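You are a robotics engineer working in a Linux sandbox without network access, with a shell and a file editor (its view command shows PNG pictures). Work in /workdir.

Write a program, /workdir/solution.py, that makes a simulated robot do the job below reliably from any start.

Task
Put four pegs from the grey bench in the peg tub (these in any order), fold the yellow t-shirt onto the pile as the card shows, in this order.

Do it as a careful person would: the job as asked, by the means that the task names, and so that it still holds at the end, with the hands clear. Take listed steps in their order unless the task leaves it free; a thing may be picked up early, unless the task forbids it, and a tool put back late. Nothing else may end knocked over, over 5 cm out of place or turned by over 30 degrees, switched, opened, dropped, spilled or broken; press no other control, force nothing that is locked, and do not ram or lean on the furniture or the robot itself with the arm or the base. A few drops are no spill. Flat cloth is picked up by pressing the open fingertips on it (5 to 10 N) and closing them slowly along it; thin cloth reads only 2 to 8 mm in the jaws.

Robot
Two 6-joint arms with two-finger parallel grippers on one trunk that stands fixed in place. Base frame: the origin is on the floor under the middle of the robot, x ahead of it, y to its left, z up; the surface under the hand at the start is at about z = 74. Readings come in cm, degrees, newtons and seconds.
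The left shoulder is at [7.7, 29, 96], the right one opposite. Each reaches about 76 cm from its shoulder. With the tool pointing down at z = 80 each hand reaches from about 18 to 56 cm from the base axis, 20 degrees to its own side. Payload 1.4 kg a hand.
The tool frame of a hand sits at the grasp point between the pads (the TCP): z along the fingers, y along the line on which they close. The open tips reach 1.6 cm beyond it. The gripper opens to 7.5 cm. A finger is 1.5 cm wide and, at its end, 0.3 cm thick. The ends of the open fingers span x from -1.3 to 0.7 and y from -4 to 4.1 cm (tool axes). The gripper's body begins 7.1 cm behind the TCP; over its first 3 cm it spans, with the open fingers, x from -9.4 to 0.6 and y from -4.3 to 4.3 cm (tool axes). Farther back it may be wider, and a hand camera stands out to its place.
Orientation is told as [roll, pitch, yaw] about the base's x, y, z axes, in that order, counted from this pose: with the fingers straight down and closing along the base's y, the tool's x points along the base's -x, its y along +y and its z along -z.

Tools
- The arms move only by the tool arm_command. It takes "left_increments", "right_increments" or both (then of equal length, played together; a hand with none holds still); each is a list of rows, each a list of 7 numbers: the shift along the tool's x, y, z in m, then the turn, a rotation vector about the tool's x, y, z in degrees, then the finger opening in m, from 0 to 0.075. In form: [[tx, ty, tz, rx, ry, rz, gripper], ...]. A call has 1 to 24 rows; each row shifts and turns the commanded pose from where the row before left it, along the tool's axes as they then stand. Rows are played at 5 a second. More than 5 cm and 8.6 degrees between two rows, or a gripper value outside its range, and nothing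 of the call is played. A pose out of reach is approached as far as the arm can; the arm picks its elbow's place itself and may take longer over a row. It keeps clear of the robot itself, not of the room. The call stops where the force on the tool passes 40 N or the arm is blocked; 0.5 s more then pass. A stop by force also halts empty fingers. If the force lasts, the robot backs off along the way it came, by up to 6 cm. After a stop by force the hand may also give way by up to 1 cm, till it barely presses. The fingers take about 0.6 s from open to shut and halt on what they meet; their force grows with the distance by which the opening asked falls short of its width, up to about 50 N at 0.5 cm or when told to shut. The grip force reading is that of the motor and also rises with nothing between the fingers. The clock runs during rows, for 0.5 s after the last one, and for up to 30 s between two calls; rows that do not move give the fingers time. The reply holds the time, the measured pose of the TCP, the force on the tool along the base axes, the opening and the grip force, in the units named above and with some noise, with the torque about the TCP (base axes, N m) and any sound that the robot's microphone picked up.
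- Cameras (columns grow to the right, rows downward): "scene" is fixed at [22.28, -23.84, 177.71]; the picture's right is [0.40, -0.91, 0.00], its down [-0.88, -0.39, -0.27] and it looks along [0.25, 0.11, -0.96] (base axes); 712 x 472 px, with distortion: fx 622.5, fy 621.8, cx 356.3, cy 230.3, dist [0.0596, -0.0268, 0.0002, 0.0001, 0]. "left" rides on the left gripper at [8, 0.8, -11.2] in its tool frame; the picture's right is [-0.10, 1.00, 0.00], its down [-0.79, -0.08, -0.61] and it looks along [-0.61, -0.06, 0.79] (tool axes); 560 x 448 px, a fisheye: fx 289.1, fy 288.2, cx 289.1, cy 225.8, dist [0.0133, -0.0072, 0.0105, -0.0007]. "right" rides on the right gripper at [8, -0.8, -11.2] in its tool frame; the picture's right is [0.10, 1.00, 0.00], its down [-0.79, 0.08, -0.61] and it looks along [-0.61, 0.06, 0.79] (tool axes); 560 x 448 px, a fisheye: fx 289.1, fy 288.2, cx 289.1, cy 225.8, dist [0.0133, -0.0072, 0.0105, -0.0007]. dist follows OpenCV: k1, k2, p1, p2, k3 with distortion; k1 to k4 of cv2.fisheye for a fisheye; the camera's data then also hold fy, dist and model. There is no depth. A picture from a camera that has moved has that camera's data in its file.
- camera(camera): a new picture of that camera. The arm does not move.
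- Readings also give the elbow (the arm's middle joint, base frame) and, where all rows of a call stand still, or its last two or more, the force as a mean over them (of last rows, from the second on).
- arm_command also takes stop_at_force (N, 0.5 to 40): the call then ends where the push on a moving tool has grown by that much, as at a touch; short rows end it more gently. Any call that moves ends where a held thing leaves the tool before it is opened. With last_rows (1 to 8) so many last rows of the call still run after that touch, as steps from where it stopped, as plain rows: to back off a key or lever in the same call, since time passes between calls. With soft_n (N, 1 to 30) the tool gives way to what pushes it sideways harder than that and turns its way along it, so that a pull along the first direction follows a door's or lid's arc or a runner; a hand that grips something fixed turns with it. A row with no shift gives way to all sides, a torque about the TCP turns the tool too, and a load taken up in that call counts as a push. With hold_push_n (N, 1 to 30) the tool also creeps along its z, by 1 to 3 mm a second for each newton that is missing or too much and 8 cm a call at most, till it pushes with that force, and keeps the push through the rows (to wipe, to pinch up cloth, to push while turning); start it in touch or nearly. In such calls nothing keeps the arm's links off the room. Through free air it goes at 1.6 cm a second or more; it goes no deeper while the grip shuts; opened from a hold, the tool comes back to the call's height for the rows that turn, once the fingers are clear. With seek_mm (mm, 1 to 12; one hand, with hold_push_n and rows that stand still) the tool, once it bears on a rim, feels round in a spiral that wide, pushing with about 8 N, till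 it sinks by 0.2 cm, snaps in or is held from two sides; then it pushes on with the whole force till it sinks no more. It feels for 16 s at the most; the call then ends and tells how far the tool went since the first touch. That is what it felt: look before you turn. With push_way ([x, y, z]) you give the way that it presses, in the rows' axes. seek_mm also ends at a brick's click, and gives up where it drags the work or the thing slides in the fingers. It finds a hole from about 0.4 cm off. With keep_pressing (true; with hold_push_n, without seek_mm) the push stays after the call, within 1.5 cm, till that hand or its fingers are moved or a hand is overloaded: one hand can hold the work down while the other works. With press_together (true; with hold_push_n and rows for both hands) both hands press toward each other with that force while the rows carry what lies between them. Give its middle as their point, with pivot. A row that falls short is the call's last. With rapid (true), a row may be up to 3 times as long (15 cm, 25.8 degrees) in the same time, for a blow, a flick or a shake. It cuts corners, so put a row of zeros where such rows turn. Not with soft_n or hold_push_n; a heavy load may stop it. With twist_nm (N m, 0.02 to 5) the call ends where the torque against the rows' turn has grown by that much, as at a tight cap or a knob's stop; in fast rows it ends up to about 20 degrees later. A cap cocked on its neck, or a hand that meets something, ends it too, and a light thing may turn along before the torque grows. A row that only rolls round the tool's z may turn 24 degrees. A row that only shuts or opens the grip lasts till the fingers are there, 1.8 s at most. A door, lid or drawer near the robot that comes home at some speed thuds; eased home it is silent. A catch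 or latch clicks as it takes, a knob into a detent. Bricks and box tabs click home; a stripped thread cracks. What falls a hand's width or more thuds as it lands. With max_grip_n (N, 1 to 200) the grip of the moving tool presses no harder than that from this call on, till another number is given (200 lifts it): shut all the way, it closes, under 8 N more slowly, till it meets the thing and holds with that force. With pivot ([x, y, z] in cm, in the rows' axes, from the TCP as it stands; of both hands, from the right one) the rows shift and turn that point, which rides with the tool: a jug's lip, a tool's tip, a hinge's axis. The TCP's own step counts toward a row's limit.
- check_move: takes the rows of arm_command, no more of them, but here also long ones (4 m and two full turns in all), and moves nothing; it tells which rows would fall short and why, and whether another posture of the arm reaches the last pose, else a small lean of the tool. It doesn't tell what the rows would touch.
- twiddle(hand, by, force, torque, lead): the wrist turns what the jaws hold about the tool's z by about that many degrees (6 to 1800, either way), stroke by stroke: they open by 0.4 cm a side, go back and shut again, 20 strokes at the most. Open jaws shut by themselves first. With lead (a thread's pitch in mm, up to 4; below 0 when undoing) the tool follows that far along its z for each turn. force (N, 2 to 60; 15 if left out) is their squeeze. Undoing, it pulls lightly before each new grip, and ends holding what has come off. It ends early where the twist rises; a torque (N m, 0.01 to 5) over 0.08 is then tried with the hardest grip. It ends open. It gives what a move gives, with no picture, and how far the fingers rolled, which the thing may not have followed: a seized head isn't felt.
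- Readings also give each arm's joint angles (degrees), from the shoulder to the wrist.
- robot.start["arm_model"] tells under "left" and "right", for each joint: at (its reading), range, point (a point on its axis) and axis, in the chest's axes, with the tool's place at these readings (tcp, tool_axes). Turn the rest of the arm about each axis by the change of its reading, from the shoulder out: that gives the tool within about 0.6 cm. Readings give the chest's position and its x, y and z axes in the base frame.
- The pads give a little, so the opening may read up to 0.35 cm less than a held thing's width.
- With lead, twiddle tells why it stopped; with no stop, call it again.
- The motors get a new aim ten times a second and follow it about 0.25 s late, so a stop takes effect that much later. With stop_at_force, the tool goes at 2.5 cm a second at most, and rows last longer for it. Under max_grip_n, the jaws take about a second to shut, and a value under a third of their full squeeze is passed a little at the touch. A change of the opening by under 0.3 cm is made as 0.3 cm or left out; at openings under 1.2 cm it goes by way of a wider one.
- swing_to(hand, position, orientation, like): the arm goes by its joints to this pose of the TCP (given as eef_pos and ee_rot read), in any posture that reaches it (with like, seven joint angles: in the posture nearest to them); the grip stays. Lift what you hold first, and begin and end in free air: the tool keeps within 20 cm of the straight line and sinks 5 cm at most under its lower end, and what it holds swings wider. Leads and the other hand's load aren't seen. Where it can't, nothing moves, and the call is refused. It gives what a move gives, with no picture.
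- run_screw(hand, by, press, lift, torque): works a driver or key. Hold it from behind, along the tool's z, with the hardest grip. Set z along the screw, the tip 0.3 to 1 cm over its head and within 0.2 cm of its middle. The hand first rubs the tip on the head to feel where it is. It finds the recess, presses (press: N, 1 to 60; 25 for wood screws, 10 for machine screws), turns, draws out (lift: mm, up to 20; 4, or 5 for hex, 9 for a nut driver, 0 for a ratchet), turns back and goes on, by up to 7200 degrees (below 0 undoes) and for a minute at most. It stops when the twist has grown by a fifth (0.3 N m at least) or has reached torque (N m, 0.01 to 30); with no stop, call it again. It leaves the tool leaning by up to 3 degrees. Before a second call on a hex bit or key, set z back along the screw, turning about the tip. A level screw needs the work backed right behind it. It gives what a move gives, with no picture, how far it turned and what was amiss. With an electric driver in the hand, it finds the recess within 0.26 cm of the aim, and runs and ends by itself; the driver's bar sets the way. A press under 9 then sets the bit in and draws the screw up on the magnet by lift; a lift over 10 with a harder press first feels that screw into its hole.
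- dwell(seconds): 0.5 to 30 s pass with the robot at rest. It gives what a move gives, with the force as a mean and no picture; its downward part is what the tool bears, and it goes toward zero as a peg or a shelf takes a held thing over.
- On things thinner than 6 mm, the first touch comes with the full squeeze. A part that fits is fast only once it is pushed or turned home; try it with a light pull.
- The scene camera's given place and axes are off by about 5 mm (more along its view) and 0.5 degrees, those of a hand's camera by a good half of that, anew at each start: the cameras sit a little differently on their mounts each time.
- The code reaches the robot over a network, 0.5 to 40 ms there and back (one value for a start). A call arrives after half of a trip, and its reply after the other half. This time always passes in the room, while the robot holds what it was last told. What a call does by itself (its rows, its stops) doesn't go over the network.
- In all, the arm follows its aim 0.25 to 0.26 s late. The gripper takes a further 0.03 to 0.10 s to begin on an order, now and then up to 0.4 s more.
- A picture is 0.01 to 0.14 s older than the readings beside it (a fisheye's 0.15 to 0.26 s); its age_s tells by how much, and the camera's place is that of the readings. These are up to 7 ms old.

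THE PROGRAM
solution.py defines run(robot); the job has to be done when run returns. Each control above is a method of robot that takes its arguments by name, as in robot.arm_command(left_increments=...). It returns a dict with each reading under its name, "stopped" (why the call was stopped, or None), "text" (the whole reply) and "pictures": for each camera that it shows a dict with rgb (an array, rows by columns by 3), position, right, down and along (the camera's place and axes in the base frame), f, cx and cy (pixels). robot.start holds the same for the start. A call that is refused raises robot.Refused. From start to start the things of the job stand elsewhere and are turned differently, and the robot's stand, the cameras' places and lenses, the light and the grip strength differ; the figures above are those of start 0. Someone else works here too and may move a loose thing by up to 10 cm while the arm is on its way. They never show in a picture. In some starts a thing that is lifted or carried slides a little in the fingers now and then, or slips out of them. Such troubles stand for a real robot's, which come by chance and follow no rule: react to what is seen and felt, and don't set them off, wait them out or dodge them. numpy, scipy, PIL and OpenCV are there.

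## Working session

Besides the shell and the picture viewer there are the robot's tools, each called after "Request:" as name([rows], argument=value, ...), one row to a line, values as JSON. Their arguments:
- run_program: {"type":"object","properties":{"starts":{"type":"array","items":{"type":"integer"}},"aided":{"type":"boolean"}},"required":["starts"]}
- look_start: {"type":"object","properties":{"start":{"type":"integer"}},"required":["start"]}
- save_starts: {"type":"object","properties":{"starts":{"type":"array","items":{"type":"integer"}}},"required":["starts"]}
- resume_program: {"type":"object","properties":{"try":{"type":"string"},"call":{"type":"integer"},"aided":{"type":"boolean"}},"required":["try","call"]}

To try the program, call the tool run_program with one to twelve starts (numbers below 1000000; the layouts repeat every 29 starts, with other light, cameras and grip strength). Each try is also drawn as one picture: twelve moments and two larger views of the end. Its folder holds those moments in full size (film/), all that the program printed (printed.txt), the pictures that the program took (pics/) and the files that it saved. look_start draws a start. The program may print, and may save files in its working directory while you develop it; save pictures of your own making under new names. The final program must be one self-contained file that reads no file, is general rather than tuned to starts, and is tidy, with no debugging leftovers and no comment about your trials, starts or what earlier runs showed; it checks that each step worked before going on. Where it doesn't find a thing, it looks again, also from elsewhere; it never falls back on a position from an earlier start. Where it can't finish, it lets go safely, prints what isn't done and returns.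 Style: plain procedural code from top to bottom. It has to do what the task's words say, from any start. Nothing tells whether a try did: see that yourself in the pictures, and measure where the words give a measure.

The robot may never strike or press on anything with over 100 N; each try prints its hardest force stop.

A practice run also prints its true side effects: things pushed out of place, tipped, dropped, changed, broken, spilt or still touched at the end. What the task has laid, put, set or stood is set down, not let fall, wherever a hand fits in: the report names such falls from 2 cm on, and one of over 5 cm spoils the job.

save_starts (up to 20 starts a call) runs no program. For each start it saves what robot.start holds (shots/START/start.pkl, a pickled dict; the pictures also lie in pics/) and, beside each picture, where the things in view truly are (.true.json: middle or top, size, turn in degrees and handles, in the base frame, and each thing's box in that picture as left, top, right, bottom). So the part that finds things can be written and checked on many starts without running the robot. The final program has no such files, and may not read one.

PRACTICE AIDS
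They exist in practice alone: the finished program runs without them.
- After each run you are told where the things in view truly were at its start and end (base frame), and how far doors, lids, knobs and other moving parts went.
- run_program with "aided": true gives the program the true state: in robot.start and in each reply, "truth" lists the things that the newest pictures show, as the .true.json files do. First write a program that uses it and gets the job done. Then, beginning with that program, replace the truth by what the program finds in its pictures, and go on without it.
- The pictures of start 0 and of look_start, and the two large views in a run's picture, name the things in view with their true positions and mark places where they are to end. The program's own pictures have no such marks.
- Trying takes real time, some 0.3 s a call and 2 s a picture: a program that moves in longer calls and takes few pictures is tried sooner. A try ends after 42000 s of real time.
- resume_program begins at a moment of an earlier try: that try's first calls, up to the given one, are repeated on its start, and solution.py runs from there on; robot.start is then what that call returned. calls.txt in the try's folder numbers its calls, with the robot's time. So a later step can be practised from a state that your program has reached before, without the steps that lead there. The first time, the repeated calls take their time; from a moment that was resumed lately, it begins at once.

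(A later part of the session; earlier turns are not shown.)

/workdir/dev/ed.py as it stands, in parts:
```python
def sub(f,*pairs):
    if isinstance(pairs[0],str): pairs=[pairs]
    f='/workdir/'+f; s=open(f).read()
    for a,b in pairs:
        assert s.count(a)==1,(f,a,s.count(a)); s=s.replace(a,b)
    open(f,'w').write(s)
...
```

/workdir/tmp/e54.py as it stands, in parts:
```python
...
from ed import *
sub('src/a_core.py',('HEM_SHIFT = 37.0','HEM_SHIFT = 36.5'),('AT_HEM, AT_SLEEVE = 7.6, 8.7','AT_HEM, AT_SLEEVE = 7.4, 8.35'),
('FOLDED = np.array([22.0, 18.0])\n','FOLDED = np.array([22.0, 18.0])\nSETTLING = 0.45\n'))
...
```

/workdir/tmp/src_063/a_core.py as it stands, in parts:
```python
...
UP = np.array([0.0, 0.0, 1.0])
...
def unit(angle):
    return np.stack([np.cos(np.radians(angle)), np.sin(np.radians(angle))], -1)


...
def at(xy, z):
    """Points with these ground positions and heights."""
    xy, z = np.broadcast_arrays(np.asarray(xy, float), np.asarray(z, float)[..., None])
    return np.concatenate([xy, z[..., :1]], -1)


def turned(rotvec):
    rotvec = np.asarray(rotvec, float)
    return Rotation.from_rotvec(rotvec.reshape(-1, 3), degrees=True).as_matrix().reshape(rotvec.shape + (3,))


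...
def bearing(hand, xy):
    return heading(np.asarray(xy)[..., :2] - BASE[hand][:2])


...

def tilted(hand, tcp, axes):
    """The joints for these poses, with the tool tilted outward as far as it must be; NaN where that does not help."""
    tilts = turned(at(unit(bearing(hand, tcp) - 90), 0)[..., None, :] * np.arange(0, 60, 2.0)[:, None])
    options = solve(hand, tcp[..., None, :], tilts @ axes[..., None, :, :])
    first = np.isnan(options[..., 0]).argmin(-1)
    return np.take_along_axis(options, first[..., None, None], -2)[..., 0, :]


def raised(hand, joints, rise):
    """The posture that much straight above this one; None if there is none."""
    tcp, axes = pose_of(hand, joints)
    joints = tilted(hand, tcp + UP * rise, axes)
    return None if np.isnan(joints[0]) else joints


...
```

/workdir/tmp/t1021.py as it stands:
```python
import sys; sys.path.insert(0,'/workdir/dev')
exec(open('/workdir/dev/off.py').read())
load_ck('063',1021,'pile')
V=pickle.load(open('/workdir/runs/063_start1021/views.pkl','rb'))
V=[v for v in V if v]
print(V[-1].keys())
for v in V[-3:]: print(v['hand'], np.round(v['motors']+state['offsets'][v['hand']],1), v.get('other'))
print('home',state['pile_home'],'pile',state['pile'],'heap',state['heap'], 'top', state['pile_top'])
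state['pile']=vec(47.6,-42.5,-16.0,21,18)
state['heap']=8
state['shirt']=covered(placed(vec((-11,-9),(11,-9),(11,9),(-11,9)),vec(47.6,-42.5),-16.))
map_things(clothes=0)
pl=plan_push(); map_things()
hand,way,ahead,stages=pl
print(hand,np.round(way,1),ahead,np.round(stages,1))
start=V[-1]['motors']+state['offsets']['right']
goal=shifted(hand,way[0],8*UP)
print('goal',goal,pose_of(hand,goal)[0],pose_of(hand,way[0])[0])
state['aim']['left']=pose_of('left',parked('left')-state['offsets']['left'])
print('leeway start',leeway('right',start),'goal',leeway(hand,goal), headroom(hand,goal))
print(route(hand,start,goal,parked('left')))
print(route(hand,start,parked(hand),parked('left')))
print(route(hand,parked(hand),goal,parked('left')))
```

```bash
cd /workdir && cat src/e_cloth.py
```

```text
# ---------------------------------------------------------------- handling cloth

def see_shirt(z=BENCH + 0.4):
    """Look till the whole shirt has been seen; keep its top view and give its colours."""
    views, targets = [], [GRID[state["shirt"]].mean(0)]
    ground = (depth(closed(state["bench"], 15)) > 0) | (norm(GRID - state["pile"][:2]) < 18)
    ground = ground & (state["card"] < 5) | (depth(state["bench"]) > -1.5)
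    for _ in range(5):
        stands = ((110, 0, 0), (102, 0, 0), (102, 50, 0), (102, -50, 0))
        views += itertools.islice(views_of(nearest_hand(targets[-1]), targets[-1], stands), 1)
        if any(width(hand) > 0.15 for hand in HANDS if holds(hand)):
            raise Trouble("the shirt clings to a hand")
        found = []
        if views:
            colours, quality = mosaic(views, z)
            found = patches(closed(coloured(colours, "yellow") & ground & (quality > 0), 0.4), 60)
        if not found:
            views += sweep("left", (5, -40)) + sweep("right", (-50, -5, 40))
            continue
        unseen = [GRID[patch].mean(0) for patch in patches(rim_of(found[0], 0, 1.5) & ground & (quality < 0.22), 0.5)]
        unseen = [place for place in unseen if norm(place - targets).min() > 4]
        if not unseen:
            break
        targets.append(unseen[0])
    if not found:
        raise Trouble("the shirt is not on the bench")
    printed = (depth(found[0]) > -4) & ground & (colours[..., 2] - colours[..., 0] > 0.3) & (state["obstacles"] > 2)
    printed &= depth(covered(outline(found[0]))) > -1.5 * (z < BENCH + 2)
    state["shirt"] = opened(ndimage.binary_fill_holes(found[0] | closed(printed | found[0], 0.6)), 0.4)
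    state["shirt"] = patches(state["shirt"], 0)[0]
    keep(colours)  #dev
    return colours


def corners_of(mask):
    """The convex corners of a mask: their places, the headings that lead into them, and their angles."""
    edge = ndimage.gaussian_filter1d(outline(mask), 1.5, axis=0, mode="wrap")
    before, after = (np.roll(edge, shift, 0) - edge for shift in (10, -10))
    angle = abs(wrap(heading(before) - heading(after)))
    angle[~mask[cell(edge + (before + after) / 2)]] = 180
    sharp = (angle == ndimage.minimum_filter1d(angle, 25, mode="wrap")) & (angle < 140)
    return edge[sharp], heading(before + after)[sharp], angle[sharp]


def pinch_options(hand, spot, yaw, fussy, period, surface=BENCH):
    """Costs and postures (over and on the cloth) of the pinches with level fingertips at a spot, the cheapest first.

    They close across about this yaw; with a period of 360 it also matters which finger is on which side.
    """
    turn, lean = choices(np.arange(-180, 180, 10), np.arange(-45, 53, 3))
    axes = tool(yaw + turn, lean)
    tcp = at(spot - 1.6 * axes[:, :2, 2], surface + tip_drop(axes, PINCH))
    ways = np.stack([solve(hand, tcp + height * UP, axes) for height in (3.5, -PRESS)], 1)
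    cost = 0.05 * abs(ways[:, 1, 5]) + 0.5 * abs(lean) + 0.5 * np.clip(35 - ways[:, 0, 2], 0, None)
    cost += fussy * abs(wrap(turn, period))
    able = np.flatnonzero((headroom(hand, ways).min(1) > -0.5) & (fussy * abs(wrap(turn, period)) < 46))
    order = able[np.argsort(cost[able])]
    return cost[order], ways[order]


def level_yaw(hand, joints):
    return heading(pose_of(hand, joints)[1][:, 1]) - 90


def plan_pinches(spots, yaws, fussy=0.3, period=180):
    """Postures of the best pinches for these hands at their spots; None if there are none."""
    options = {hand: pinch_options(hand, spots[hand], yaws[hand], fussy, period) for hand in spots}
    if not all(len(costs) for costs, _ in options.values()):
        return None
    if len(spots) == 1:
        return {hand: ways[0] for hand, (_, ways) in options.items()}
    costs = options["left"][0][:, None] + options["right"][0]
    order = np.argsort(costs, None)[:12000]
    for some in np.array_split(order, len(order) // 600 + 1):
        ways = {hand: options[hand][1][k] for hand, k in zip(HANDS, np.unravel_index(some, costs.shape))}
        apart = gap(ways).min(1) > 3
        if apart.any():
            return {hand: ways[hand][apart.argmax()] for hand in HANDS}


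def shifted(hand, joints, shift):
    """These postures with the TCP shifted, where the arm can do that."""
    tcp, axes = pose_of(hand, joints)
    moved = tilted(hand, tcp + shift, axes)
    return np.where(np.isnan(moved), joints, moved)


def seen_shift(hand, spot, z):
    """How far this hand sees the shirt's outline round a spot off from where the top view has it."""
    colours, quality = top_view(snapshot(hand), z)
    near = (norm(GRID - spot) < 9) & (depth(quality > 0.1) > 0.5)
    edge = GRID[near & (abs(depth(closed(coloured(colours, "yellow"), 0.4))) < 0.2)]
    shifts = np.stack(choices(*[np.arange(-2, 2.1, CELL)] * 2), 1)
    misfit = abs(depth(state["shirt"])[cell(edge - shifts[:, None])]).clip(0, 1.5).sum(1)
    return shifts[(misfit / max(len(edge), 30) + 0.08 * norm(shifts)).argmin()]


def approach(plans, opening, z=BENCH + 0.5, apart=3.0):
    """Bring the hands over their pinches and let each check its place by its own camera; give the shifts found.

    Neither hand shifts away from the other by more than this.
    """
    high = {hand: shifted(hand, plans[hand][0], 6 * UP) for hand in plans}
    if len(plans) == 2 and gap(high) < 2.5:
        high = {hand: plans[hand][0] for hand in plans}
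    travel(high, opening=0)
    shifts = {hand: at(seen_shift(hand, pose_of(hand, plans[hand][1])[0][:2], z), 0) for hand in plans}
    log("shifts", *shifts.values())  #dev
    for hand in plans:
        away = at(unit(heading(aim_point(hand) - aim_point(OTHER[hand]))), 0)
        shifts[hand] -= away * max(shifts[hand] @ away - apart, 0)
        plans[hand] = shifted(hand, plans[hand], shifts[hand])
    move({hand: [plans[hand][0]] for hand in plans}, opening=opening, rest=1)
    return shifts


def press(goals, deep, harder=dict.fromkeys(HANDS, 0)):
    """Go down to these postures, and trim them till the fingertips bear on the cloth as hard as they should.

    An arm is the stiffer the nearer it works to its base, and so is told to go less deep there.
    """
    far = {hand: norm(pose_of(hand, goals[hand])[0][:2] - BASE[hand][:2]) for hand in goals}
    wanted = {hand: (deep + harder[hand]) * np.clip((far[hand] / 46) ** 2, 0.55, 1) for hand in goals}
    off = {hand: deep - wanted[hand] for hand in goals}
    for _ in range(4):
        goals = {hand: shifted(hand, goals[hand], UP * np.clip(off[hand], -0.7, 0.7)) for hand in goals}
        try:
            move({hand: [goals[hand]] for hand in goals}, step=2, rest=1)
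        except Trouble:
            wanted = {hand: 0.7 * wanted[hand] for hand in goals}
            off = dict.fromkeys(goals, 0.6)
            continue
        off = {hand: lag(hand)[2] - wanted[hand] for hand in goals}
        log("press", *[np.r_[lag(hand), wanted[hand], state["reply"][hand + "_wrist_force"][2]] for hand in goals])  #dev
        if max(map(abs, off.values())) < 0.35:
            return


def pinch(plans, opening=PINCH):
    """Press the open fingertips on the cloth and close them, harder and again where they come up empty."""
    empty = list(plans)
    for attempt in range(3):
        harder = {hand: 0.3 * attempt + 0.08 * min(state["misses"][hand], 3) for hand in empty}
        press({hand: plans[hand][1] for hand in empty}, PRESS, harder)
        grip(empty, 0)
        log("shut", *[round(width(hand), 2) for hand in plans])  #dev
        empty = [hand for hand in plans if width(hand) < 0.11]
        if not empty:
            return
        state["misses"].update({hand: state["misses"][hand] + 1 for hand in empty})
        move({hand: [plans[hand][0]] for hand in empty}, opening=opening + 0.7 * (attempt + 1))
    raise Trouble("the cloth could not be pinched")


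def release(hands, opening=PINCH):
    grip(hands, opening, rest=1)
    rise(hands, 6)


def back_off(shifts, height):
    """Draw the open hands out of the cloth by these shifts, as far as they can go, and lift them."""
    with suppress(Trouble):
        move({hand: [shifted(hand, aim_joints(hand), shift)] for hand, shift in shifts.items()}, step=2)
    rise(shifts, height)


def yaw_of(hand):
    """The yaw of a hand, as postures takes it."""
    joints = aim_joints(hand)
    tcp, axes = pose_of(hand, joints)
    facing = bearing(hand, tcp)
    tilt = np.degrees(np.arctan2(axes[:2, 2] @ unit(facing), -axes[2, 2]))
    return heading(axes[:, 1] @ tool(facing, tilt) @ DOWN) + facing - 90


def carry(paths, yaws, step=4.6, rest=0):
    """Take the hands along these lists of points, in step, turning them evenly to these yaws."""
    ways = {}
    for hand, path in paths.items():
        facing = bearing(hand, path)
        first = wrap(yaw_of(hand) - bearing(hand, aim_point(hand)))
        rolls = np.linspace(first, np.clip(wrap(yaws[hand] - facing[-1]), -105, 105), len(path) + 1)[1:]
        ways[hand] = postures(hand, path, facing + rolls)
        for share, margin in ((1, -0.7), (0.5, -0.7), (0, -0.7), (0, -2)):
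            others = postures(hand, path, facing + rolls * share, margin)
            ways[hand] = np.where(np.isnan(ways[hand]), others, ways[hand])
    if len(path) > 1 and any(np.isnan(way[-1, 0]) for way in ways.values()):
        ways = {hand: way[:-1] for hand, way in ways.items()}
    both = {hand: ways.get(hand, aim_joints(hand)) for hand in HANDS}
    if gap(both).min() < -1:
        log("carry", gap(both), *[np.c_[paths[h], ways[h]] for h in paths])  #dev
        raise Trouble("the hands cannot take the cloth that way")
    move(ways, step=step, rest=rest)
    if not all(map(holds, paths)):
        raise Trouble("the cloth slipped")


def strain(hand, points):
    """How hard it is for a hand to work at these places on the bench: zero where it is easy."""
    far = norm(points - BASE[hand][:2])
    near_robot = np.clip(25 - points[..., 0], 0, None) * (abs(points[..., 1]) < 60)
    return 0.1 * np.clip(far - 56, 0, None) ** 2 + 3 * np.clip(far - 67, 0, None) + 0.3 * near_robot ** 2


def sampled(headings, count=6000):
    """Places on the bench, spread evenly, each with one of these headings."""
    draw = np.random.default_rng(0)
    places = GRID[(state["free_of_tub"] > 1) & (norm(GRID) < 85)]
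    return places[draw.integers(len(places), size=count)], draw.choice(headings, count)


def lay_path(end, trail, run, height, flare=1.0):
    """Points from this high and this far toward the trailing heading down to the end of a lay.

    With a flare above one the path flattens toward its end, which draws all of the cloth behind the hands.
    """
    shares = np.linspace(1, 0, 7)
    return at(end[:, None] + (run[:, None] * shares)[..., None] * unit(trail)[:, None],
              BENCH + 2.3 + height[:, None] * shares ** flare)


def best_lay(paths, cost):
    """Of the lays with these paths for the hands, the index of the cheapest that the arms can follow."""
    order = np.argsort(cost)
    for some in np.array_split(order[:1200], 8):
        ways = {hand: postures(hand, paths[hand][some], bearing(hand, paths[hand][some])) for hand in paths}
        able = np.all([~np.isnan(way).any((1, 2)) for way in ways.values()], 0)
        if len(ways) == 2:
            able &= gap(ways).min(1) > 2
        if able.any():
            return some[able.argmax()]
    raise Trouble("there is no room to lay the shirt out")


def hold_points(middles, trail, span):
    """Where the left and the right hand are, this far apart across the trailing heading, round these middles."""
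    across = at(unit(90 + wrap(trail, 180)), 0)[..., None, :] * span / 2
    return {"left": middles + across, "right": middles - across}


def lift_to(points, yaws):
    """Lift the cloth, upward first and then over, till the hands are at these points."""
    shares = np.linspace(0, 1, 7)[1:, None] ** vec(1.6, 1.6, 0.9)
    carry({hand: aim_point(hand) + (points[hand] - aim_point(hand)) * shares for hand in points}, yaws)


def stretch():
    """Draw the hands apart till the cloth between them is taut; give the span that it has."""
    for _ in range(16):
        across = aim_point("left") - aim_point("right")
        way = across / norm(across)
        held_back = (lag("right") - lag("left")) @ way
        log("span", norm(across), held_back)  #dev
        if held_back > 1.7 or norm(across) > 56:
            break
        carry({hand: (aim_point(hand) + way * side)[None] for hand, side in zip(HANDS, (1.5, -1.5))},
              {hand: yaw_of(hand) for hand in HANDS}, rest=1)
    return norm(across) - held_back - 0.5


def plan_strip(hand, way):
    """A path for one hand that draws what hangs from it into a strip trailing about this way, both ends in reach."""
    end, trail = sampled(ALL_ROUND, 30000)
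    off = abs(wrap(trail - way))
    run = np.resize(vec(68, 60, 52), len(end))
    paths = lay_path(end, trail, run, np.full(len(end), 51))
    room = state["free"][cell(placed(np.stack(choices(np.linspace(0, 48, 7), (-5, 5)), 1), end, trail))]
    cost = short_of(room, 5).sum(1) - 0.05 * np.minimum(room.min(1), 12) + 0.03 * off + 0.15 * short_of(-off, -40)
    cost += short_of(state["free"][cell(paths[:, 0])], 4) - 0.1 * run
    tips = end, end + 48 * unit(trail)
    cost += np.min([strain("left", left) + strain("right", right) for left, right in (tips, tips[::-1])], 0)
    cost += strain(hand, end) + 99 * (norm(paths[:, 0, :2] - BASE[hand][:2]) > 66)
    best = best_lay({hand: paths}, cost)
    log("strip", hand, end[best], trail[best], run[best], cost[best])  #dev
    return paths[best]


def lay_strip(hand, path):
    lift_to({hand: path[0]}, {hand: bearing(hand, path[0])})
    carry({hand: path[1:]}, {hand: bearing(hand, path[-1])})
    release([hand])
    state.update(shirt=norm(GRID - path[4, :2]) < 5, held=path[-1:, :2], way=path[0, 1] - path[-1, 1])


def let_go():
    """Free the hands: lay down what hangs from them, open them and lift them clear."""
    for _ in range(4):
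        hanging = sorted((hand for hand in HANDS if holds(hand) and aim_point(hand)[2] > BENCH + 4), key=width)[-1:]
        try:
            for hand in HANDS:
                if hand not in hanging:
                    release([hand], min(max(width(hand) + 1, 2.5), 7.5))
            for hand in hanging:
                park(OTHER[hand])
                lay_strip(hand, plan_strip(hand, 90 if hand == "left" else -90))
            return
        except Trouble as trouble:
            log("trouble letting go", trouble)  #dev
            continue


# ---------------------------------------------------------------- spreading the shirt

def plan_spread():
    """Where to spread the shirt for folding: the middle of its hem and the heading of its collar."""
    far = np.max([norm(GRID - BASE[hand][:2]) for hand in HANDS], 0)
    if depth(state["bench"] & (far < 66)).max() < 12:
        raise Trouble("too little of the bench lies within reach of both hands")
    hem, collar = sampled(np.arange(150, 211, 2.5), 60000)
< truncated lines 310-320 >
...)
    cost += 2 * short_of(sleeves[:, 1::2, 0], 22).sum(1) + 0.3 * short_of(neck[..., 0], 21).sum(1)
    cost += 1.5 * short_of(points((31, 0))[:, 0, 1], -5)
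    for hand, corner in zip(HANDS[::-1], np.swapaxes(points((1.4, 6)), 0, 1)):
        far = norm(corner - BASE[hand][:2])
        cost += 0.015 * short_of(-far, -56) ** 2 + 0.5 * short_of(-far, -63.5) + 6 * short_of(-far, -66.5)
    set_heights(BENCH + state["card"])
    best = next((k for k in np.argsort(cost)[:500] if can_lay_hem(hem[k], collar[k])), None)
    map_things()
    if best is None:
        raise Trouble("there is no room to spread the shirt")
    log("spread at", hem[best], collar[best], cost[best])  #dev
    return hem[best], collar[best]


def can_lay_hem(hem, collar):
    paths = hold_points(plan_hem_lay(hem, collar), collar, BREADTH - 1)
    return gap({hand: postures(hand, path, bearing(hand, path), 0) for hand, path in paths.items()}).min() > 1.5


def work_area(hem, collar):
    """The cells that a shirt spread here covers, and those between it and the pile."""
    shirt = placed(vec((0, -16), (0, 16), (26, -18), (34, -25), (LENGTH, -20), (LENGTH, 30)), hem, collar)
    return covered(np.vstack([shirt, placed(vec((14, 0), (-14, 0)), state["pile"][:2], state["pile"][2])]))


def brink_from(place, way):
    """How far the bench goes on from this place toward this heading."""
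    steps = np.arange(15, 70, 0.5)
    return steps[state["bench"][cell(place + steps[:, None] * unit(way))].argmin()]


def plan_hem_lay(hem, collar):
    """Middles between the hands that lay the hanging shirt in its place, over the bench's edge if there is room."""
    brink = brink_from(hem, collar)
    if (hem + brink * unit(collar))[0] > PLATE[0] + 7:
        along, height = vec((brink + 4, 49), (brink + 4, 33), (brink + 3, 17), (brink - 3, 12), (brink * 0.65, 8),
                            (brink * 0.35, 5), (2.7, 2.3)).T
    else:
        run = min((hem[0] - PLATE[0] - 2) / -unit(collar)[0], LENGTH + 5)
        along, height = np.vstack([(run, 49), np.linspace((run, min(run + 1, 44)), (2, 2.3), 7)]).T
    return at(hem + along[:, None] * unit(collar), BENCH + height)


def plan_lay(span):
    """Middles between the hands that lay out what hangs between them toward the robot; and where it trails."""
    end, trail = sampled(np.arange(-60, 61, 5.0), 15000)
    run = np.resize(vec(39, 36, 33, 30), len(end))
    middles = lay_path(end, trail, run, np.maximum(run, 33), 1.3)
    sheet = np.stack(choices(np.linspace(0, 32, 5), np.linspace(-1, 1, 5)), 1)
    sheet[:, 1] *= np.interp(sheet[:, 0], (0, 32), (span / 2 + 2, 17))
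    margins = np.where((sheet[:, 0] == 0) & (abs(sheet[:, 1]) < span / 2), 6, 3.5)
    cost = short_of(state["free"][cell(placed(sheet, end, trail))], margins).sum(1) + 0.02 * abs(trail) - 0.3 * run
    cost += short_of(state["free"][cell(placed(vec((0, -12), (0, 0), (0, 12)), middles[:, 0, :2], trail))], 1).sum(1)
    for along, width_there in ((0, span), (30, 26)):
        for hand, points in hold_points(at(end + along * unit(trail), 0)[:, None], trail, width_there).items():
            cost += strain(hand, points[:, 0, :2])
    paths = hold_points(middles, trail, span)
    cost += sum(2 * short_of(-norm(paths[hand][:, 0, :2] - BASE[hand][:2]), -64) for hand in HANDS)
    best = best_lay(paths, cost)
    log("lay two", span, end[best], trail[best], run[best], cost[best])  #dev
    return middles[best], trail[best]


def smooth_out(yaw):
    """Set both pinches down and open them outward, so that the fingertips draw the pleats flat."""
    spots = {hand: aim_point(hand)[:2] + 1.6 * pose_of(hand, aim_joints(hand))[1][:2, 2] for hand in HANDS}
    landings = plan_pinches(spots, dict.fromkeys(HANDS, yaw), fussy=2, period=360)
    if landings:
        move({hand: [shifted(hand, landings[hand][1], 0.2 * UP)] for hand in HANDS}, step=2, rest=1)
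        apart = at(2.2 * unit(heading(spots["left"] - spots["right"])), 0)
        move({hand: [shifted(hand, aim_joints(hand), side * apart)] for hand, side in zip(HANDS, (1, -1))},
             step=0.8, opening=PINCH, rest=1)


def lay_by_two(plans, likely_hem):
    """Hang the shirt from two pinches, draw it taut and lay it out: in its place for folding if they hold the hem.

    Gives the kind of lay that it was.
    """
    span = norm(pose_of("left", plans["left"][1])[0] - pose_of("right", plans["right"][1])[0])
    in_place = plan_hem_lay(*state["spread"]), state["spread"][1]
    middles, trail = in_place if likely_hem else plan_lay(max(span, 40))
    approach(plans, PINCH)
    pinch(plans)
    hang = hold_points(middles, trail, max(span - 4, 20))
    lift_to({hand: hang[hand][0] for hand in HANDS}, dict.fromkeys(HANDS, wrap(trail, 180)))
    span = stretch()
    layers = np.array([width(hand) for hand in HANDS])
    by_hem = BREADTH - 8 < span < BREADTH + (4.5 if likely_hem else 1.5 if layers.max() < THICK else -1)
    log("taut", span, by_hem)  #dev
    middles, trail = in_place if by_hem else plan_lay(span)
    slack = np.linspace(0, 0 if by_hem else 2.5, len(middles))[:, None]
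    paths, yaws = hold_points(middles, trail, span - slack), dict.fromkeys(HANDS, wrap(trail, 180))
    lift_to({hand: paths[hand][0] for hand in HANDS}, yaws)
    carry({hand: paths[hand][1:] for hand in HANDS}, yaws, step=3.2)
    if by_hem:
        smooth_out(wrap(trail, 180))
    release(HANDS)
    state["shirt"] = norm(GRID - middles[-1, :2] - 18 * unit(trail)) < 5
    state["held"] = np.array([paths[hand][-1, :2] for hand in HANDS])
    state["by_neck"] = (span < LENGTH + 1) & (layers > max(THICK, layers.min() + 0.12))
    return "hem" if by_hem else "pair"


def lay_by_one(spots, yaws, ways, surface=BENCH):
    """Lay the shirt as a strip from the first of these spots that can be pinched, if possible by a single layer."""
    tried = 0
    for spot, yaw, way in zip(spots, yaws, ways):
        options = {hand: pinch_options(hand, spot, yaw, 0.2, 180, surface) for hand in HANDS}
        hand = min(HANDS, key=lambda hand: options[hand][0].min(initial=np.inf))
        if not len(options[hand][0]):
            continue
        plans, path = {hand: options[hand][1][0]}, plan_strip(hand, way)
        park(OTHER[hand])
        approach(plans, PINCH, surface + 0.5)
        pinch(plans)
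        tried += 1
        if width(hand) < 0.65 or tried == 2:
            lay_strip(hand, path)
            return
        release([hand])
    raise Trouble("no corner of the shirt could be pinched")


def find_hem():
    """The middle of the hem, the heading from it toward the collar, and its length, if the hem lies open."""
    places, _, _ = corners_of(state["shirt"])
    inside = depth(state["shirt"])
    best = 1, None
    for first, second in itertools.permutations(places, 2):
        span, middle, collar = norm(second - first), (first + second) / 2, heading(second - first) + 90
        if BREADTH - 6 < span < BREADTH + 3:
            edge = np.stack(choices(0, np.linspace(-0.5, 0.5, 13) * span), 1)
            sides = [np.stack(choices(np.arange(2, 15, 2), side * span / 2), 1) for side in (-1, 1)]
            edge, *sides = (abs(inside[cell(placed(line, middle, collar))]) for line in (edge, *sides))
            filled = inside[cell(middle + 9 * unit(collar))] > 6
            score = 4 - edge.max() - min(side.mean() for side in sides) - 0.4 * max(side.mean() for side in sides)
            if filled and score > best[0]:
                best = score, (middle, collar, span)
    log("hem", best[0])  #dev
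    return best[1]


def shows_print(colours, hem, collar):
    """Whether the print shows on the chest of a shirt with the middle of its hem here."""
    along, across = ((GRID - hem) @ unit(collar + turn) for turn in (0, 90))
    chest = (along > 15) & (along < 26) & (abs(across) < 8) & (depth(state["shirt"]) > 1.5)
    return (chest & (colours[..., 2] > colours[..., 0])).sum() * CELL ** 2 > 5


def lies_flat(hem, collar):
    """Whether the shirt covers its whole shape, as far as that is on the bench, with both sleeves out."""
    half = np.vstack([np.stack(choices(np.arange(6, 35, 2), np.arange(0, 15, 2)), 1),
                      [[2, 0], [2, 6], [2, 13], [32, 16.3], [38.5, 0], [39, 6]]])
    shape = np.vstack([half, half * (1, -1)])
    where = cell(placed(shape, hem, collar))
    along, across = ((GRID[state["shirt"]] - hem) @ unit(collar + turn) for turn in (0, 90))
    stray = (along < -3) | (along < 20) & (abs(across) > 17.5) | (along > LENGTH + 3)
    log("flat", shape[~state["shirt"][where] & state["bench"][where]][:6], stray.sum())  #dev
    unseen = ~state["bench"][where] | (GRID_X[where] < PLATE[0] + 5)
    return (state["shirt"][where] | unseen).all() and stray.sum() * CELL ** 2 < 2


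def plan_pair(spots, yaws, fussy=0.3, period=180):
    """Pinches for the left and the right hand at these spots; None if the hands would have to cross or cannot."""
    if abs(wrap(heading(spots[0] - spots[1]) - 90)) < 65:
        return plan_pinches(dict(zip(HANDS, spots)), dict(zip(HANDS, yaws)), fussy, period)


def pair_at(corners, pairs):
    """Pinches at the first of these pairs of corners that the hands can take; None if there is none."""
    places, inward, _ = corners
    for pair in pairs[:6]:
        order = sorted(pair, key=lambda k: -places[k, 1])
        plans = plan_pair(places[order] + 2.3 * unit(inward[order]), inward[order])
        if plans:
            log("pair", places[order])  #dev
            return plans


def pairs_to_take(places, least):
    """Pairs of these corners, the best first: those that may be the hem's, and those that open the shirt further.

    The hem is a straight edge that trailed in the last lay. The ends of a strip must be this far apart. A thick
    corner that was held less than the shirt's diagonal from the other one is likely the neck, and not taken again.
    """
    held, inside, hems, others = state["held"], depth(state["shirt"]), {}, {}
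    trailing = abs((places - held[0]) @ unit(heading(held[-1] - held[0]) + 90))
    for new, old in itertools.permutations(range(len(places)), 2):
        span, off = norm(places[new] - places[old]), norm(held - places[old]).min()
        edge = inside[cell(np.linspace(places[new], places[old], 15))]
        if len(held) == 1 and span > least:
            others[new, old] = span
        elif len(held) == 2 and trailing[new] > 12 and off < 8 and span > 20:
            neck = state["by_neck"][norm(held - places[old]).argmin()]
            others[new, old] = trailing[new] - 0.3 * off + 0.3 * span - 10 * neck
        elif len(held) == 2 and trailing[new] > trailing[old] > 13 and 22.5 < span < 34 and abs(edge - 1.8).max() < 2.4:
            hems[new, old] = trailing[new] + trailing[old]
    return [sorted(pairs, key=pairs.get, reverse=True) for pairs in (hems, others)]


def lay_by_a_corner(lays):
    """Lay the shirt from the corner that trailed last time, or else from a sharp and near one.

    Strips go to and fro, so that each end keeps to its own side.
    """
    places, inward, angles = corners_of(state["shirt"])
    cost = angles + norm(places) + 5 * np.minimum(strain("left", places), strain("right", places))
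    if len(state["held"]):
        cost -= 5 * norm(places[:, None] - state["held"]).min(1)
    elif len(lays) > 1:
        cost += 40 * np.random.default_rng(len(lays)).random(len(cost))
    order = np.argsort(cost)
    way = 90 if lays[-1] in ("strip", "turn") and state["way"] < 0 else -90
    lay_by_one(places[order] + 2.3 * unit(inward[order]), inward[order], itertools.repeat(way))
    return "strip"


def lay_open_shirt(hem, collar, face_up):
    """Lay an open shirt anew, each hand taking a corner of the side that is its own once the shirt lies face down.

    Where the hands would have to cross for that, one corner is first taken to its own side, and the rest trails.
    """
    sides = vec(1, -1) if face_up else vec(-1, 1)
    inner = GRID[depth(state["shirt"]) > 1.6]
    corners = [inner[(inner @ unit(collar + 135 * side)).argmax()] for side in sides]
    sleeves = [hem + station * unit(collar) + (outer - 2) * unit(collar + 90 * side)
               for side in sides for outer, station in [widest(hem, collar, side, np.arange(22, 38.0))]]
    spots, yaws = np.array(corners + sleeves), collar - np.r_[45 * sides, 90 * sides]
    for pair in ([2, 3], [0, 3], [2, 1]):
        plans = plan_pair(spots[pair], yaws[pair])
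        if plans:
            log("known pair", pair, spots[pair])  #dev
            return lay_by_two(plans, False)
    lay_by_one(spots, yaws, (-90, 90, -90, 90))
    return "turn"


def lay_anew(colours, lays):
    """Lay the shirt in the way that suits how it lies after these kinds of lay; give the kind of this one."""
    area = state["shirt"].sum() * CELL ** 2
    if lays[-1] == "hem" and area > 950:
        return lay_open_shirt(*state["spread"], shows_print(colours, *state["spread"]))
    found = find_hem() if lays[-1] in ("hem", "pair") else None
    if found:
        hem, collar, span = found
        face_up = shows_print(colours, hem, collar)
        spots = placed(vec((1, 1.9 - span / 2), (1, span / 2 - 1.9)), hem, collar)
        plans = None if face_up else plan_pair(spots, [collar - 180] * 2, 1, 360)
        log("face up", face_up, collar, bool(plans))  #dev
        if plans:
            return lay_by_two(plans, True)
        if face_up or area > 950:
            return lay_open_shirt(hem, collar, face_up)
    if len(state["held"]):
        corners = corners_of(state["shirt"])
        sure = lays[-1] == "turn" or lays[-3:] == ["strip"] * 3
        hems, others = pairs_to_take(corners[0], 34 if sure else 40 if lays[-2:] == ["strip"] * 2 else 44)
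        plans = pair_at(corners, hems) if lays[-1] == "pair" and lays[-2] in ("pair", "hem") else None
        if plans:
            return lay_by_two(plans, True)
        plans = pair_at(corners, others) if lays[-4:] != ["pair"] * 4 and (area > 400 or sure) else None
        if plans:
            return lay_by_two(plans, False)
    return lay_by_a_corner(lays)


def spread_shirt():
    """Open the shirt, corner by corner, till it lies flat and face down; give the middle of its hem and its heading."""
    state["held"], lays = np.zeros((0, 2)), ["none"]
    while state["lays"] < MOST_LAYS:
        state["lays"] += 1
        try:
            colours = see_shirt()
            if lays[-1] == "hem":
                hem, collar = middle_line(*state["spread"], {1: BREADTH / 2, -1: BREADTH / 2})
                if lies_flat(hem, collar) and not shows_print(colours, hem, collar):
                    return hem, collar
            lays.append(lay_anew(colours, lays))
        except Trouble as trouble:
            log("trouble", trouble)  #dev
            state["held"] = np.zeros((0, 2))
            lays.append("none")
            let_go()
            if lays[-6:] == ["none"] * 6:
                raise
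    raise Trouble("the shirt could not be spread")
```

```bash
cd /workdir && cp -r src tmp/src_063b && python3 - <<'E'
import sys; sys.path.insert(0,'/workdir/dev')
from ed import sub
sub('src/a_core.py',
('''def tilted(hand, tcp, axes):
    """The joints for these poses, with the tool tilted outward as far as it must be; NaN where that does not help."""
    tilts = turned(at(unit(bearing(hand, tcp) - 90), 0)[..., None, :] * np.arange(0, 60, 2.0)[:, None])
''','''def tilted(hand, tcp, axes, inward=0):
    """The joints for these poses, the tool tilted outward as need be, or else up to so far inward; otherwise NaN."""
    tilts = np.r_[np.arange(0, 60, 2.0), -np.arange(2, inward + 1, 2.0)]
    tilts = turned(at(unit(bearing(hand, tcp) - 90), 0)[..., None, :] * tilts[:, None])
'''),
('joints = tilted(hand, tcp + UP * rise, axes)','joints = tilted(hand, tcp + UP * rise, axes, 30)'))
sub('src/e_cloth.py',('moved = tilted(hand, tcp + shift, axes)','moved = tilted(hand, tcp + shift, axes, 20)'))
E
python3 tmp/t1021.py | tail -n 7 | cut -c1-400; grep -E "hem fold|spread at|edges \[" runs/063_start1020/log.txt | cut -c1-170 | head -60
```

```text
        8.98987709e+01, -1.04121525e-01])]}, {'right': [array([-1.61465690e+01, -1.13235333e+01,  1.58869338e+02, -9.54570793e+00,
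        8.98968259e+01, -1.03996813e-01])]}]
[{'right': [array([-7.50000000e+01,  6.36110936e-15,  9.20000000e+01,  7.60000000e+01,
        9.00000000e+01,  2.35396155e-15])]}]
[{'right': [array([-1.61453870e+01, -1.89544263e+01,  1.50396512e+02,  8.55801045e+00,
        8.98987709e+01, -1.04121525e-01])]}, {'right': [array([-1.61465690e+01, -1.13235333e+01,  1.58869338e+02, -9.54570793e+00,
        8.98968259e+01, -1.03996813e-01])]}]
200:275/341 spread at [67.2,-1.8] 180.0 10.300000190734863
408:644/1984 edges [[-15.0,-15.0,-15.0,-15.2,-18.8,-19.8,-0.0],[9.0,9.2,9.5,10.5,18.0,18.8,0.0]]
438:696/2105 edges [[-15.0,-15.0,-15.2,-15.2,-16.2,-19.2,-12.2],[8.5,9.0,9.2,9.5,10.0,9.2,8.2]]
467:746/2206 edges [[-8.2,-8.5,-8.5,-10.5,-17.8,-16.0,-10.5],[7.0,7.8,8.8,9.0,9.5,9.5,5.0]]
493:792/2353 edges [[-8.2,-8.5,-8.5,-8.8,-8.5,-7.2,-8.0],[7.0,7.8,8.5,9.0,9.5,9.8,5.0]]
493:792/2353 hem fold [[66.2,5.1],[66.5,-7.6]] 36.5 2.0 True True
493:792/2353 hem fold [[66.2,5.1],[66.5,-7.6]] 36.5 4.0 True True
493:792/2354 hem fold [[65.2,5.0],[65.5,-7.6]] 34.5 2.0 True True
493:792/2354 hem fold [[65.2,5.0],[65.5,-7.6]] 34.5 4.0 True True
493:792/2354 hem fold [[64.2,5.0],[64.5,-7.7]] 32.5 2.0 True True
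493:792/2354 hem fold [[64.2,5.0],[64.5,-7.7]] 32.5 4.0 True True
493:792/2354 hem fold [[63.2,5.0],[63.5,-7.7]] 30.5 2.0 True True
493:792/2354 hem fold [[63.2,5.0],[63.5,-7.7]] 30.5 4.0 True True
493:792/2354 hem fold [[62.2,5.0],[62.5,-7.7]] 28.5 2.0 True True
493:792/2355 hem fold [[62.2,5.0],[62.5,-7.7]] 28.5 4.0 True True
493:792/2355 trouble the hem fold is out of reach
923:1519/5327 edges [[-15.0,-15.0,-15.2,-15.2,-19.2,-22.0,-0.0],[9.0,9.2,9.8,11.2,18.2,18.2,0.0]]
953:1573/5443 edges [[-15.5,-15.2,-15.2,-15.2,-18.8,-19.2,-0.0],[8.8,9.2,9.5,9.8,10.0,9.8,0.0]]
982:1622/5527 edges [[-7.8,-8.2,-8.2,-10.0,-17.2,-15.5,-0.0],[8.2,8.8,9.0,9.2,9.5,9.2,0.0]]
1007:1662/5655 edges [[-7.8,-8.2,-8.2,-8.2,-7.5,-7.0,-0.0],[8.0,8.5,9.0,9.2,9.5,9.5,0.0]]
1007:1662/5655 hem fold [[66.1,5.1],[66.4,-8.2]] 36.5 3.0 True True
1007:1662/5655 hem fold [[66.1,5.1],[66.4,-8.2]] 36.5 5.0 True True
1007:1662/5655 hem fold [[65.1,5.1],[65.4,-8.2]] 34.5 3.0 True True
1007:1662/5656 hem fold [[65.1,5.1],[65.4,-8.2]] 34.5 5.0 True True
1007:1662/5656 hem fold [[64.1,5.0],[64.4,-8.3]] 32.5 3.0 True True
1007:1662/5656 hem fold [[64.1,5.0],[64.4,-8.3]] 32.5 5.0 True True
1007:1662/5656 hem fold [[63.1,5.0],[63.4,-8.3]] 30.5 3.0 True True
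1007:1662/5656 hem fold [[63.1,5.0],[63.4,-8.3]] 30.5 5.0 True True
1007:1662/5656 hem fold [[62.1,4.9],[62.4,-8.3]] 28.5 3.0 True True
1007:1662/5656 hem fold [[62.1,4.9],[62.4,-8.3]] 28.5 5.0 True True
1007:1662/5656 trouble the hem fold is out of reach
1331:2224/8021 edges [[-15.0,-14.8,-15.0,-15.2,-19.0,-20.2,9.5],[8.0,8.8,9.5,11.0,16.2,21.2,10.8]]
1352:2256/8097 edges [[-15.8,-15.2,-15.2,-15.0,-16.8,-18.8,-0.0],[7.8,9.0,9.0,9.0,8.8,8.5,0.0]]
1381:2304/8174 edges [[-7.2,-8.0,-8.5,-10.8,-17.0,-16.2,-0.0],[6.8,7.8,8.0,7.8,7.8,7.5,0.0]]
1406:2344/8256 edges [[-7.2,-8.0,-8.0,-7.8,-7.5,-7.0,-0.0],[6.8,7.5,8.0,8.2,8.2,8.5,0.0]]
1406:2344/8256 hem fold [[66.0,6.3],[67.0,-5.3]] 36.5 2.5 True True
1406:2344/8256 hem fold [[66.0,6.3],[67.0,-5.3]] 36.5 4.5 True True
1406:2344/8256 hem fold [[65.0,6.2],[66.0,-5.4]] 34.5 2.5 True True
1406:2344/8256 hem fold [[65.0,6.2],[66.0,-5.4]] 34.5 4.5 True True
1406:2344/8257 hem fold [[64.0,6.1],[65.0,-5.4]] 32.5 2.5 True True
1406:2344/8257 hem fold [[64.0,6.1],[65.0,-5.4]] 32.5 4.5 True True
1406:2344/8257 hem fold [[63.0,6.1],[64.0,-5.5]] 30.5 2.5 True True
1406:2344/8257 hem fold [[63.0,6.1],[64.0,-5.5]] 30.5 4.5 True True
1406:2344/8257 hem fold [[62.0,6.0],[63.0,-5.6]] 28.5 2.5 True True
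1406:2344/8257 hem fold [[62.0,6.0],[63.0,-5.6]] 28.5 4.5 True True
1406:2344/8257 trouble the hem fold is out of reach
1847:3093/10890 edges [[-14.8,-14.8,-14.8,-15.2,-17.5,-19.2,9.5],[8.8,9.2,9.8,10.8,16.0,20.0,10.5]]
1877:3145/10977 edges [[-15.8,-15.2,-15.2,-15.0,-16.2,-18.8,-0.0],[8.2,8.8,9.2,9.5,9.5,9.2,0.0]]
1908:3200/11050 edges [[-7.5,-8.0,-8.0,-10.2,-16.0,-16.0,-0.0],[8.0,8.5,9.0,8.8,8.5,8.2,0.0]]
1933:3244/11167 edges [[-7.5,-7.8,-7.8,-7.8,-7.5,-7.2,-0.0],[8.0,8.5,9.2,9.0,9.2,9.0,0.0]]
1933:3244/11167 hem fold [[66.1,6.6],[66.9,-6.4]] 36.5 2.5 True True
```

```bash
cd /workdir && sed -n 304,325p src/e_cloth.py; for r in 061 063; do for d in runs/${r}_start*; do echo "$d $(grep -E ' neat | out |spread at' $d/log.txt | cut -d' ' -f2- | tr '\n' ';' | cut -c1-260)"; done; done; sed -n '/^540:/,/^560:/p' runs/063_start1022/log.txt | cut -c1-200 | head -20; grep -E "^5[3-6][0-9]:" runs/063_start1022/log.txt | cut -c1-200
```

```text
def plan_spread():
    """Where to spread the shirt for folding: the middle of its hem and the heading of its collar."""
    far = np.max([norm(GRID - BASE[hand][:2]) for hand in HANDS], 0)
    if depth(state["bench"] & (far < 66)).max() < 12:
        raise Trouble("too little of the bench lies within reach of both hands")
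    hem, collar = sampled(np.arange(150, 211, 2.5), 60000)

    def points(*marks):
        return placed(vec(*marks, *(vec(*marks) * (1, -1))), hem, collar)

    body = points((0, 2), (0, 7), (0, 11), (0, 15.5), (14, 15.5))
    sleeves, neck = points((26, 18), (34, 19)), points((LENGTH, 6))
    cost = 3 * short_of(state["free_of_tub"][cell(np.concatenate([body, sleeves], 1))], 2).sum(1)
    cost += 0.4 * short_of(state["free_of_tub"][cell(neck)], 2).sum(1) + 0.25 * abs(collar - 180)
    for_tub = state["free_of_tub"][cell(placed(vec((-6, -25), (0, -27), (10, -28)), hem, collar))].max(1)
    cost += short_of(for_tub, TUB_RADIUS + 2)
    cost += 0.5 * short_of(state["obstacles"][cell(points((26, 22), (34, 24)))], 4).sum(1)
    cost += 2 * short_of(sleeves[:, 1::2, 0], 22).sum(1) + 0.3 * short_of(neck[..., 0], 21).sum(1)
    cost += 1.5 * short_of(points((31, 0))[:, 0, 1], -5)
    for hand, corner in zip(HANDS[::-1], np.swapaxes(points((1.4, 6)), 0, 1)):
        far = norm(corner - BASE[hand][:2])
        cost += 0.015 * short_of(-far, -56) ** 2 + 0.5 * short_of(-far, -63.5) + 6 * short_of(-far, -66.5)
runs/061_start1000 spread at [64.0,3.8] 180.0 2.799999952316284;STOP None ["right hand out of reach, approached as far as the arm can: row 2 (row 2: the arm would meet the robot's body; short by 0.4 cm and 0.0 degrees)"] [65.6,68.5,47.3,83.3,128.3,60.1];neat [20.7,17.7] 92.6;out
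runs/061_start1001 spread at [66.2,-1.0] 180.0 7.199999809265137;STOP None ["left hand out of reach, approached as far as the arm can: row 3 (row 3: the arm would meet the robot's body; short by 0.3 cm and 1.0 degrees)"] [-64.5,70.1,45.1,81.4,45.9,-61.6];STOP None ["left hand ou
runs/061_start1002 
runs/061_start1003 spread at [66.8,2.0] 180.0 6.099999904632568;neat [20.8,19.0] 90.0;out [0.5,1.0] [1.5,0.4];neat [20.6,17.5] 92.4;out [0.6,0.7] [1.0,1.0];out [0.8,0.8] [1.2,1.1];
runs/061_start1004 spread at [68.2,1.5] 180.0 11.399999618530273;neat [20.8,18.4] 90.4;out [1.2,0.5] [0.7,0.6];neat [23.1,20.2] 84.1;out [0.7,1.3] [1.2,0.5];out [1.2,0.5] [0.8,1.2];
runs/061_start1005 spread at [64.0,3.5] 177.5 9.899999618530273;STOP None ["left hand out of reach, approached as far as the arm can: row 1 (row 1: the arm can't take that pose from this posture; short by 0.0 cm and 5.0 degrees)"] [-4.6,30.0,122.7,29.7,92.0,-0.5];neat [21.8,18.5
runs/061_start1006 spread at [67.5,1.5] 180.0 10.199999809265137;STOP None ["right hand out of reach, approached as far as the arm can: row 3 (row 3: the arm would meet the robot's body; short by 0.4 cm and 1.0 degrees)"] [63.3,64.3,56.3,81.3,127.0,61.6];STOP None ["right hand o
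runs/061_start1007 spread at [64.5,-8.2] 175.0 7.5;neat [20.8,20.8] 83.2;neat [20.5,17.7] 93.0;out [0.6,0.5] [1.3,0.6];neat [20.3,18.4] 90.0;out [0.7,0.5] [1.3,0.9];out [1.7,0.7] [0.6,0.6];
runs/061_start1008 spread at [66.0,-1.2] 180.0 2.5999999046325684;neat [21.6,17.1] 92.1;out [0.7,0.7] [1.5,0.4];neat [21.4,16.5] 89.9;out [0.6,0.4] [1.5,0.8];out [0.6,0.6] [1.3,0.7];
runs/061_start1009 spread at [64.2,3.2] 180.0 3.4000000953674316;neat [21.2,18.9] 90.8;out [1.3,0.6] [0.5,0.7];neat [20.7,20.5] 86.1;out [1.2,0.9] [0.8,0.9];out [1.0,1.0] [0.6,0.8];
runs/061_start1010 spread at [65.8,0.0] 180.0 5.900000095367432;neat [20.4,20.1] 87.5;neat [20.8,18.2] 91.6;out [1.2,0.5] [0.6,1.4];neat [21.8,20.5] 85.8;out [1.2,1.0] [0.7,0.8];out [1.3,1.3] [1.0,0.7];
runs/061_start1011 spread at [64.8,1.5] 177.5 7.099999904632568;STOP None ["right hand out of reach, approached as far as the arm can: row 3 (row 3: the arm would meet the robot's body; short by 0.4 cm and 1.0 degrees)"] [66.7,69.2,47.5,80.1,135.5,63.5];neat [21.0,18.8] 92.7;out
runs/063_start1012 spread at [66.8,0.2] 180.0 9.800000190734863;STOP None ["left hand out of reach, approached as far as the arm can: row 3 (row 3: the arm would meet the robot's body; short by 0.6 cm and 1.0 degrees)"] [-64.7,69.5,46.7,83.7,47.6,-63.8];neat [20.0,18.5] 85.9;out
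runs/063_start1014 spread at [67.0,3.0] 177.5 12.600000381469727;neat [19.8,19.0] 91.2;out [0.8,0.5] [1.0,0.8];neat [21.5,19.6] 88.4;out [1.7,0.5] [0.7,0.9];out [1.7,0.5] [0.7,0.9];
runs/063_start1015 spread at [65.5,-0.2] 180.0 7.599999904632568;STOP None ["left hand out of reach, approached as far as the arm can: row 3 (row 3: the arm would meet the robot's body; short by 1.0 cm and 1.0 degrees)"] [-64.0,68.2,47.7,81.0,48.4,-63.6];STOP None ["left hand ou
runs/063_start1016 spread at [65.2,-1.5] 180.0 5.800000190734863;neat [20.8,18.5] 90.3;out [0.5,0.5] [1.0,0.8];neat [20.7,18.6] 86.1;out [0.9,1.0] [1.5,0.7];out [0.7,1.5] [0.6,0.8];
runs/063_start1017 spread at [65.0,0.0] 180.0 1.899999976158142;neat [20.6,18.4] 91.5;out [1.5,0.6] [0.9,0.7];neat [20.7,20.2] 88.1;out [0.8,0.8] [1.1,0.7];out [0.8,1.0] [0.8,0.5];
runs/063_start1018 spread at [59.0,-3.2] 182.5 10.100000381469727;neat [21.5,19.2] 90.7;out [0.8,1.3] [0.8,0.3];neat [22.1,19.7] 88.8;out [1.1,0.8] [1.3,0.9];out [1.1,0.8] [0.9,0.9];
runs/063_start1020 spread at [67.2,-1.8] 180.0 10.300000190734863;trouble the hem fold is out of reach;trouble the hem fold is out of reach;trouble the hem fold is out of reach;neat [20.5,18.0] 94.3;out [0.5,0.8] [0.2,0.5];neat [22.3,18.7] 89.1;out [1.0,0.7] [1.6,0.9];out [1.5,0
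runs/063_start1021 spread at [64.5,6.2] 175.0 7.300000190734863;neat [22.0,18.5] 91.9;out [0.5,0.7] [0.8,1.0];neat [21.5,18.8] 91.0;out [1.8,0.8] [0.8,0.5];
runs/063_start1022 spread at [57.2,20.5] 175.0 15.800000190734863;neat [22.0,19.2] 89.8;out [1.0,0.8] [1.2,0.9];neat [22.3,18.3] 90.4;out [0.8,0.9] [1.3,0.5];neat [21.1,19.3] 90.6;out [0.7,0.5] [0.7,1.1];out [0.5,0.8] [0.5,0.8];
runs/063_start1023 spread at [65.5,0.8] 180.0 2.0999999046325684;STOP None ["right hand out of reach, approached as far as the arm can: row 3 (row 3: the arm would meet the robot's body; short by 0.6 cm and 1.0 degrees)"] [64.0,67.1,48.2,83.2,125.7,66.3];STOP None ["right hand o
runs/063_start1024 spread at [65.8,2.5] 165.0 6.300000190734863;neat [22.5,19.9] 90.2;out [0.6,0.7] [1.3,0.7];neat [20.2,19.5] 90.7;out [0.8,0.8] [0.8,1.2];out [1.0,0.8] [1.0,1.0];
runs/063_start1025 spread at [56.0,-3.8] 180.0 11.300000190734863;neat [23.4,16.9] 89.6;out [1.8,0.5] [0.6,0.8];neat [22.1,19.3] 84.8;out [0.8,1.4] [1.8,0.9];out [1.7,1.0] [0.7,1.4];
540:774/2692 shifts [0.5,0.8,0.0] [0.0,0.2,0.0]
542:776/2721 press [-0.1,0.2,0.4,0.4,7.9] [-0.0,0.3,0.4,0.6,6.8]
543:777/2740 shut 0.6 0.5
546:788/2916 laid [0.8,-0.2,0.6] [0.5,0.1,0.2] 0.6 0.5
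553:801/3065 trouble the shirt clings to a hand
553:801/3065 checkpoint pile
553:801/3065 verdict False
556:804/3093 strip right [26.5,25.5] -60.0 68.0 18.6
571:830/3199 seen 12 area 297 None None
578:841/3207 pile [38.4,-18.6] 180.0 20.5 17.5
580:844/3210 free [0.1,0.0,-0.0] 2.4
581:845/3211 press [0.1,0.1,0.1,0.6,4.4]
582:846/3213 press [0.1,0.2,0.3,0.6,10.1]
583:847/3214 deeper [0.1,0.2,0.4] 12.7
584:852/3221 dragged right [38.7,-18.6] [-3.9,-15.5] 0.0 [0.7,1.7,0.5] 22.0
588:856/3226 pile [35.4,-33.1] 180.0 21.0 17.5
588:856/3226 slid
590:859/3228 free [0.0,0.1,-0.0] 1.6
591:860/3229 press [0.1,0.2,0.1,0.6,7.2]
592:861/3230 press [0.1,0.2,0.3,0.6,9.6]
534:764/2684 pile [38.5,-18.6] 180.0 20.8 17.5
534:764/2684 slid
534:764/2684 checkpoint docked
540:774/2692 shifts [0.5,0.8,0.0] [0.0,0.2,0.0]
542:776/2721 press [-0.1,0.2,0.4,0.4,7.9] [-0.0,0.3,0.4,0.6,6.8]
543:777/2740 shut 0.6 0.5
546:788/2916 laid [0.8,-0.2,0.6] [0.5,0.1,0.2] 0.6 0.5
553:801/3065 trouble the shirt clings to a hand
553:801/3065 checkpoint pile
553:801/3065 verdict False
556:804/3093 strip right [26.5,25.5] -60.0 68.0 18.6
```

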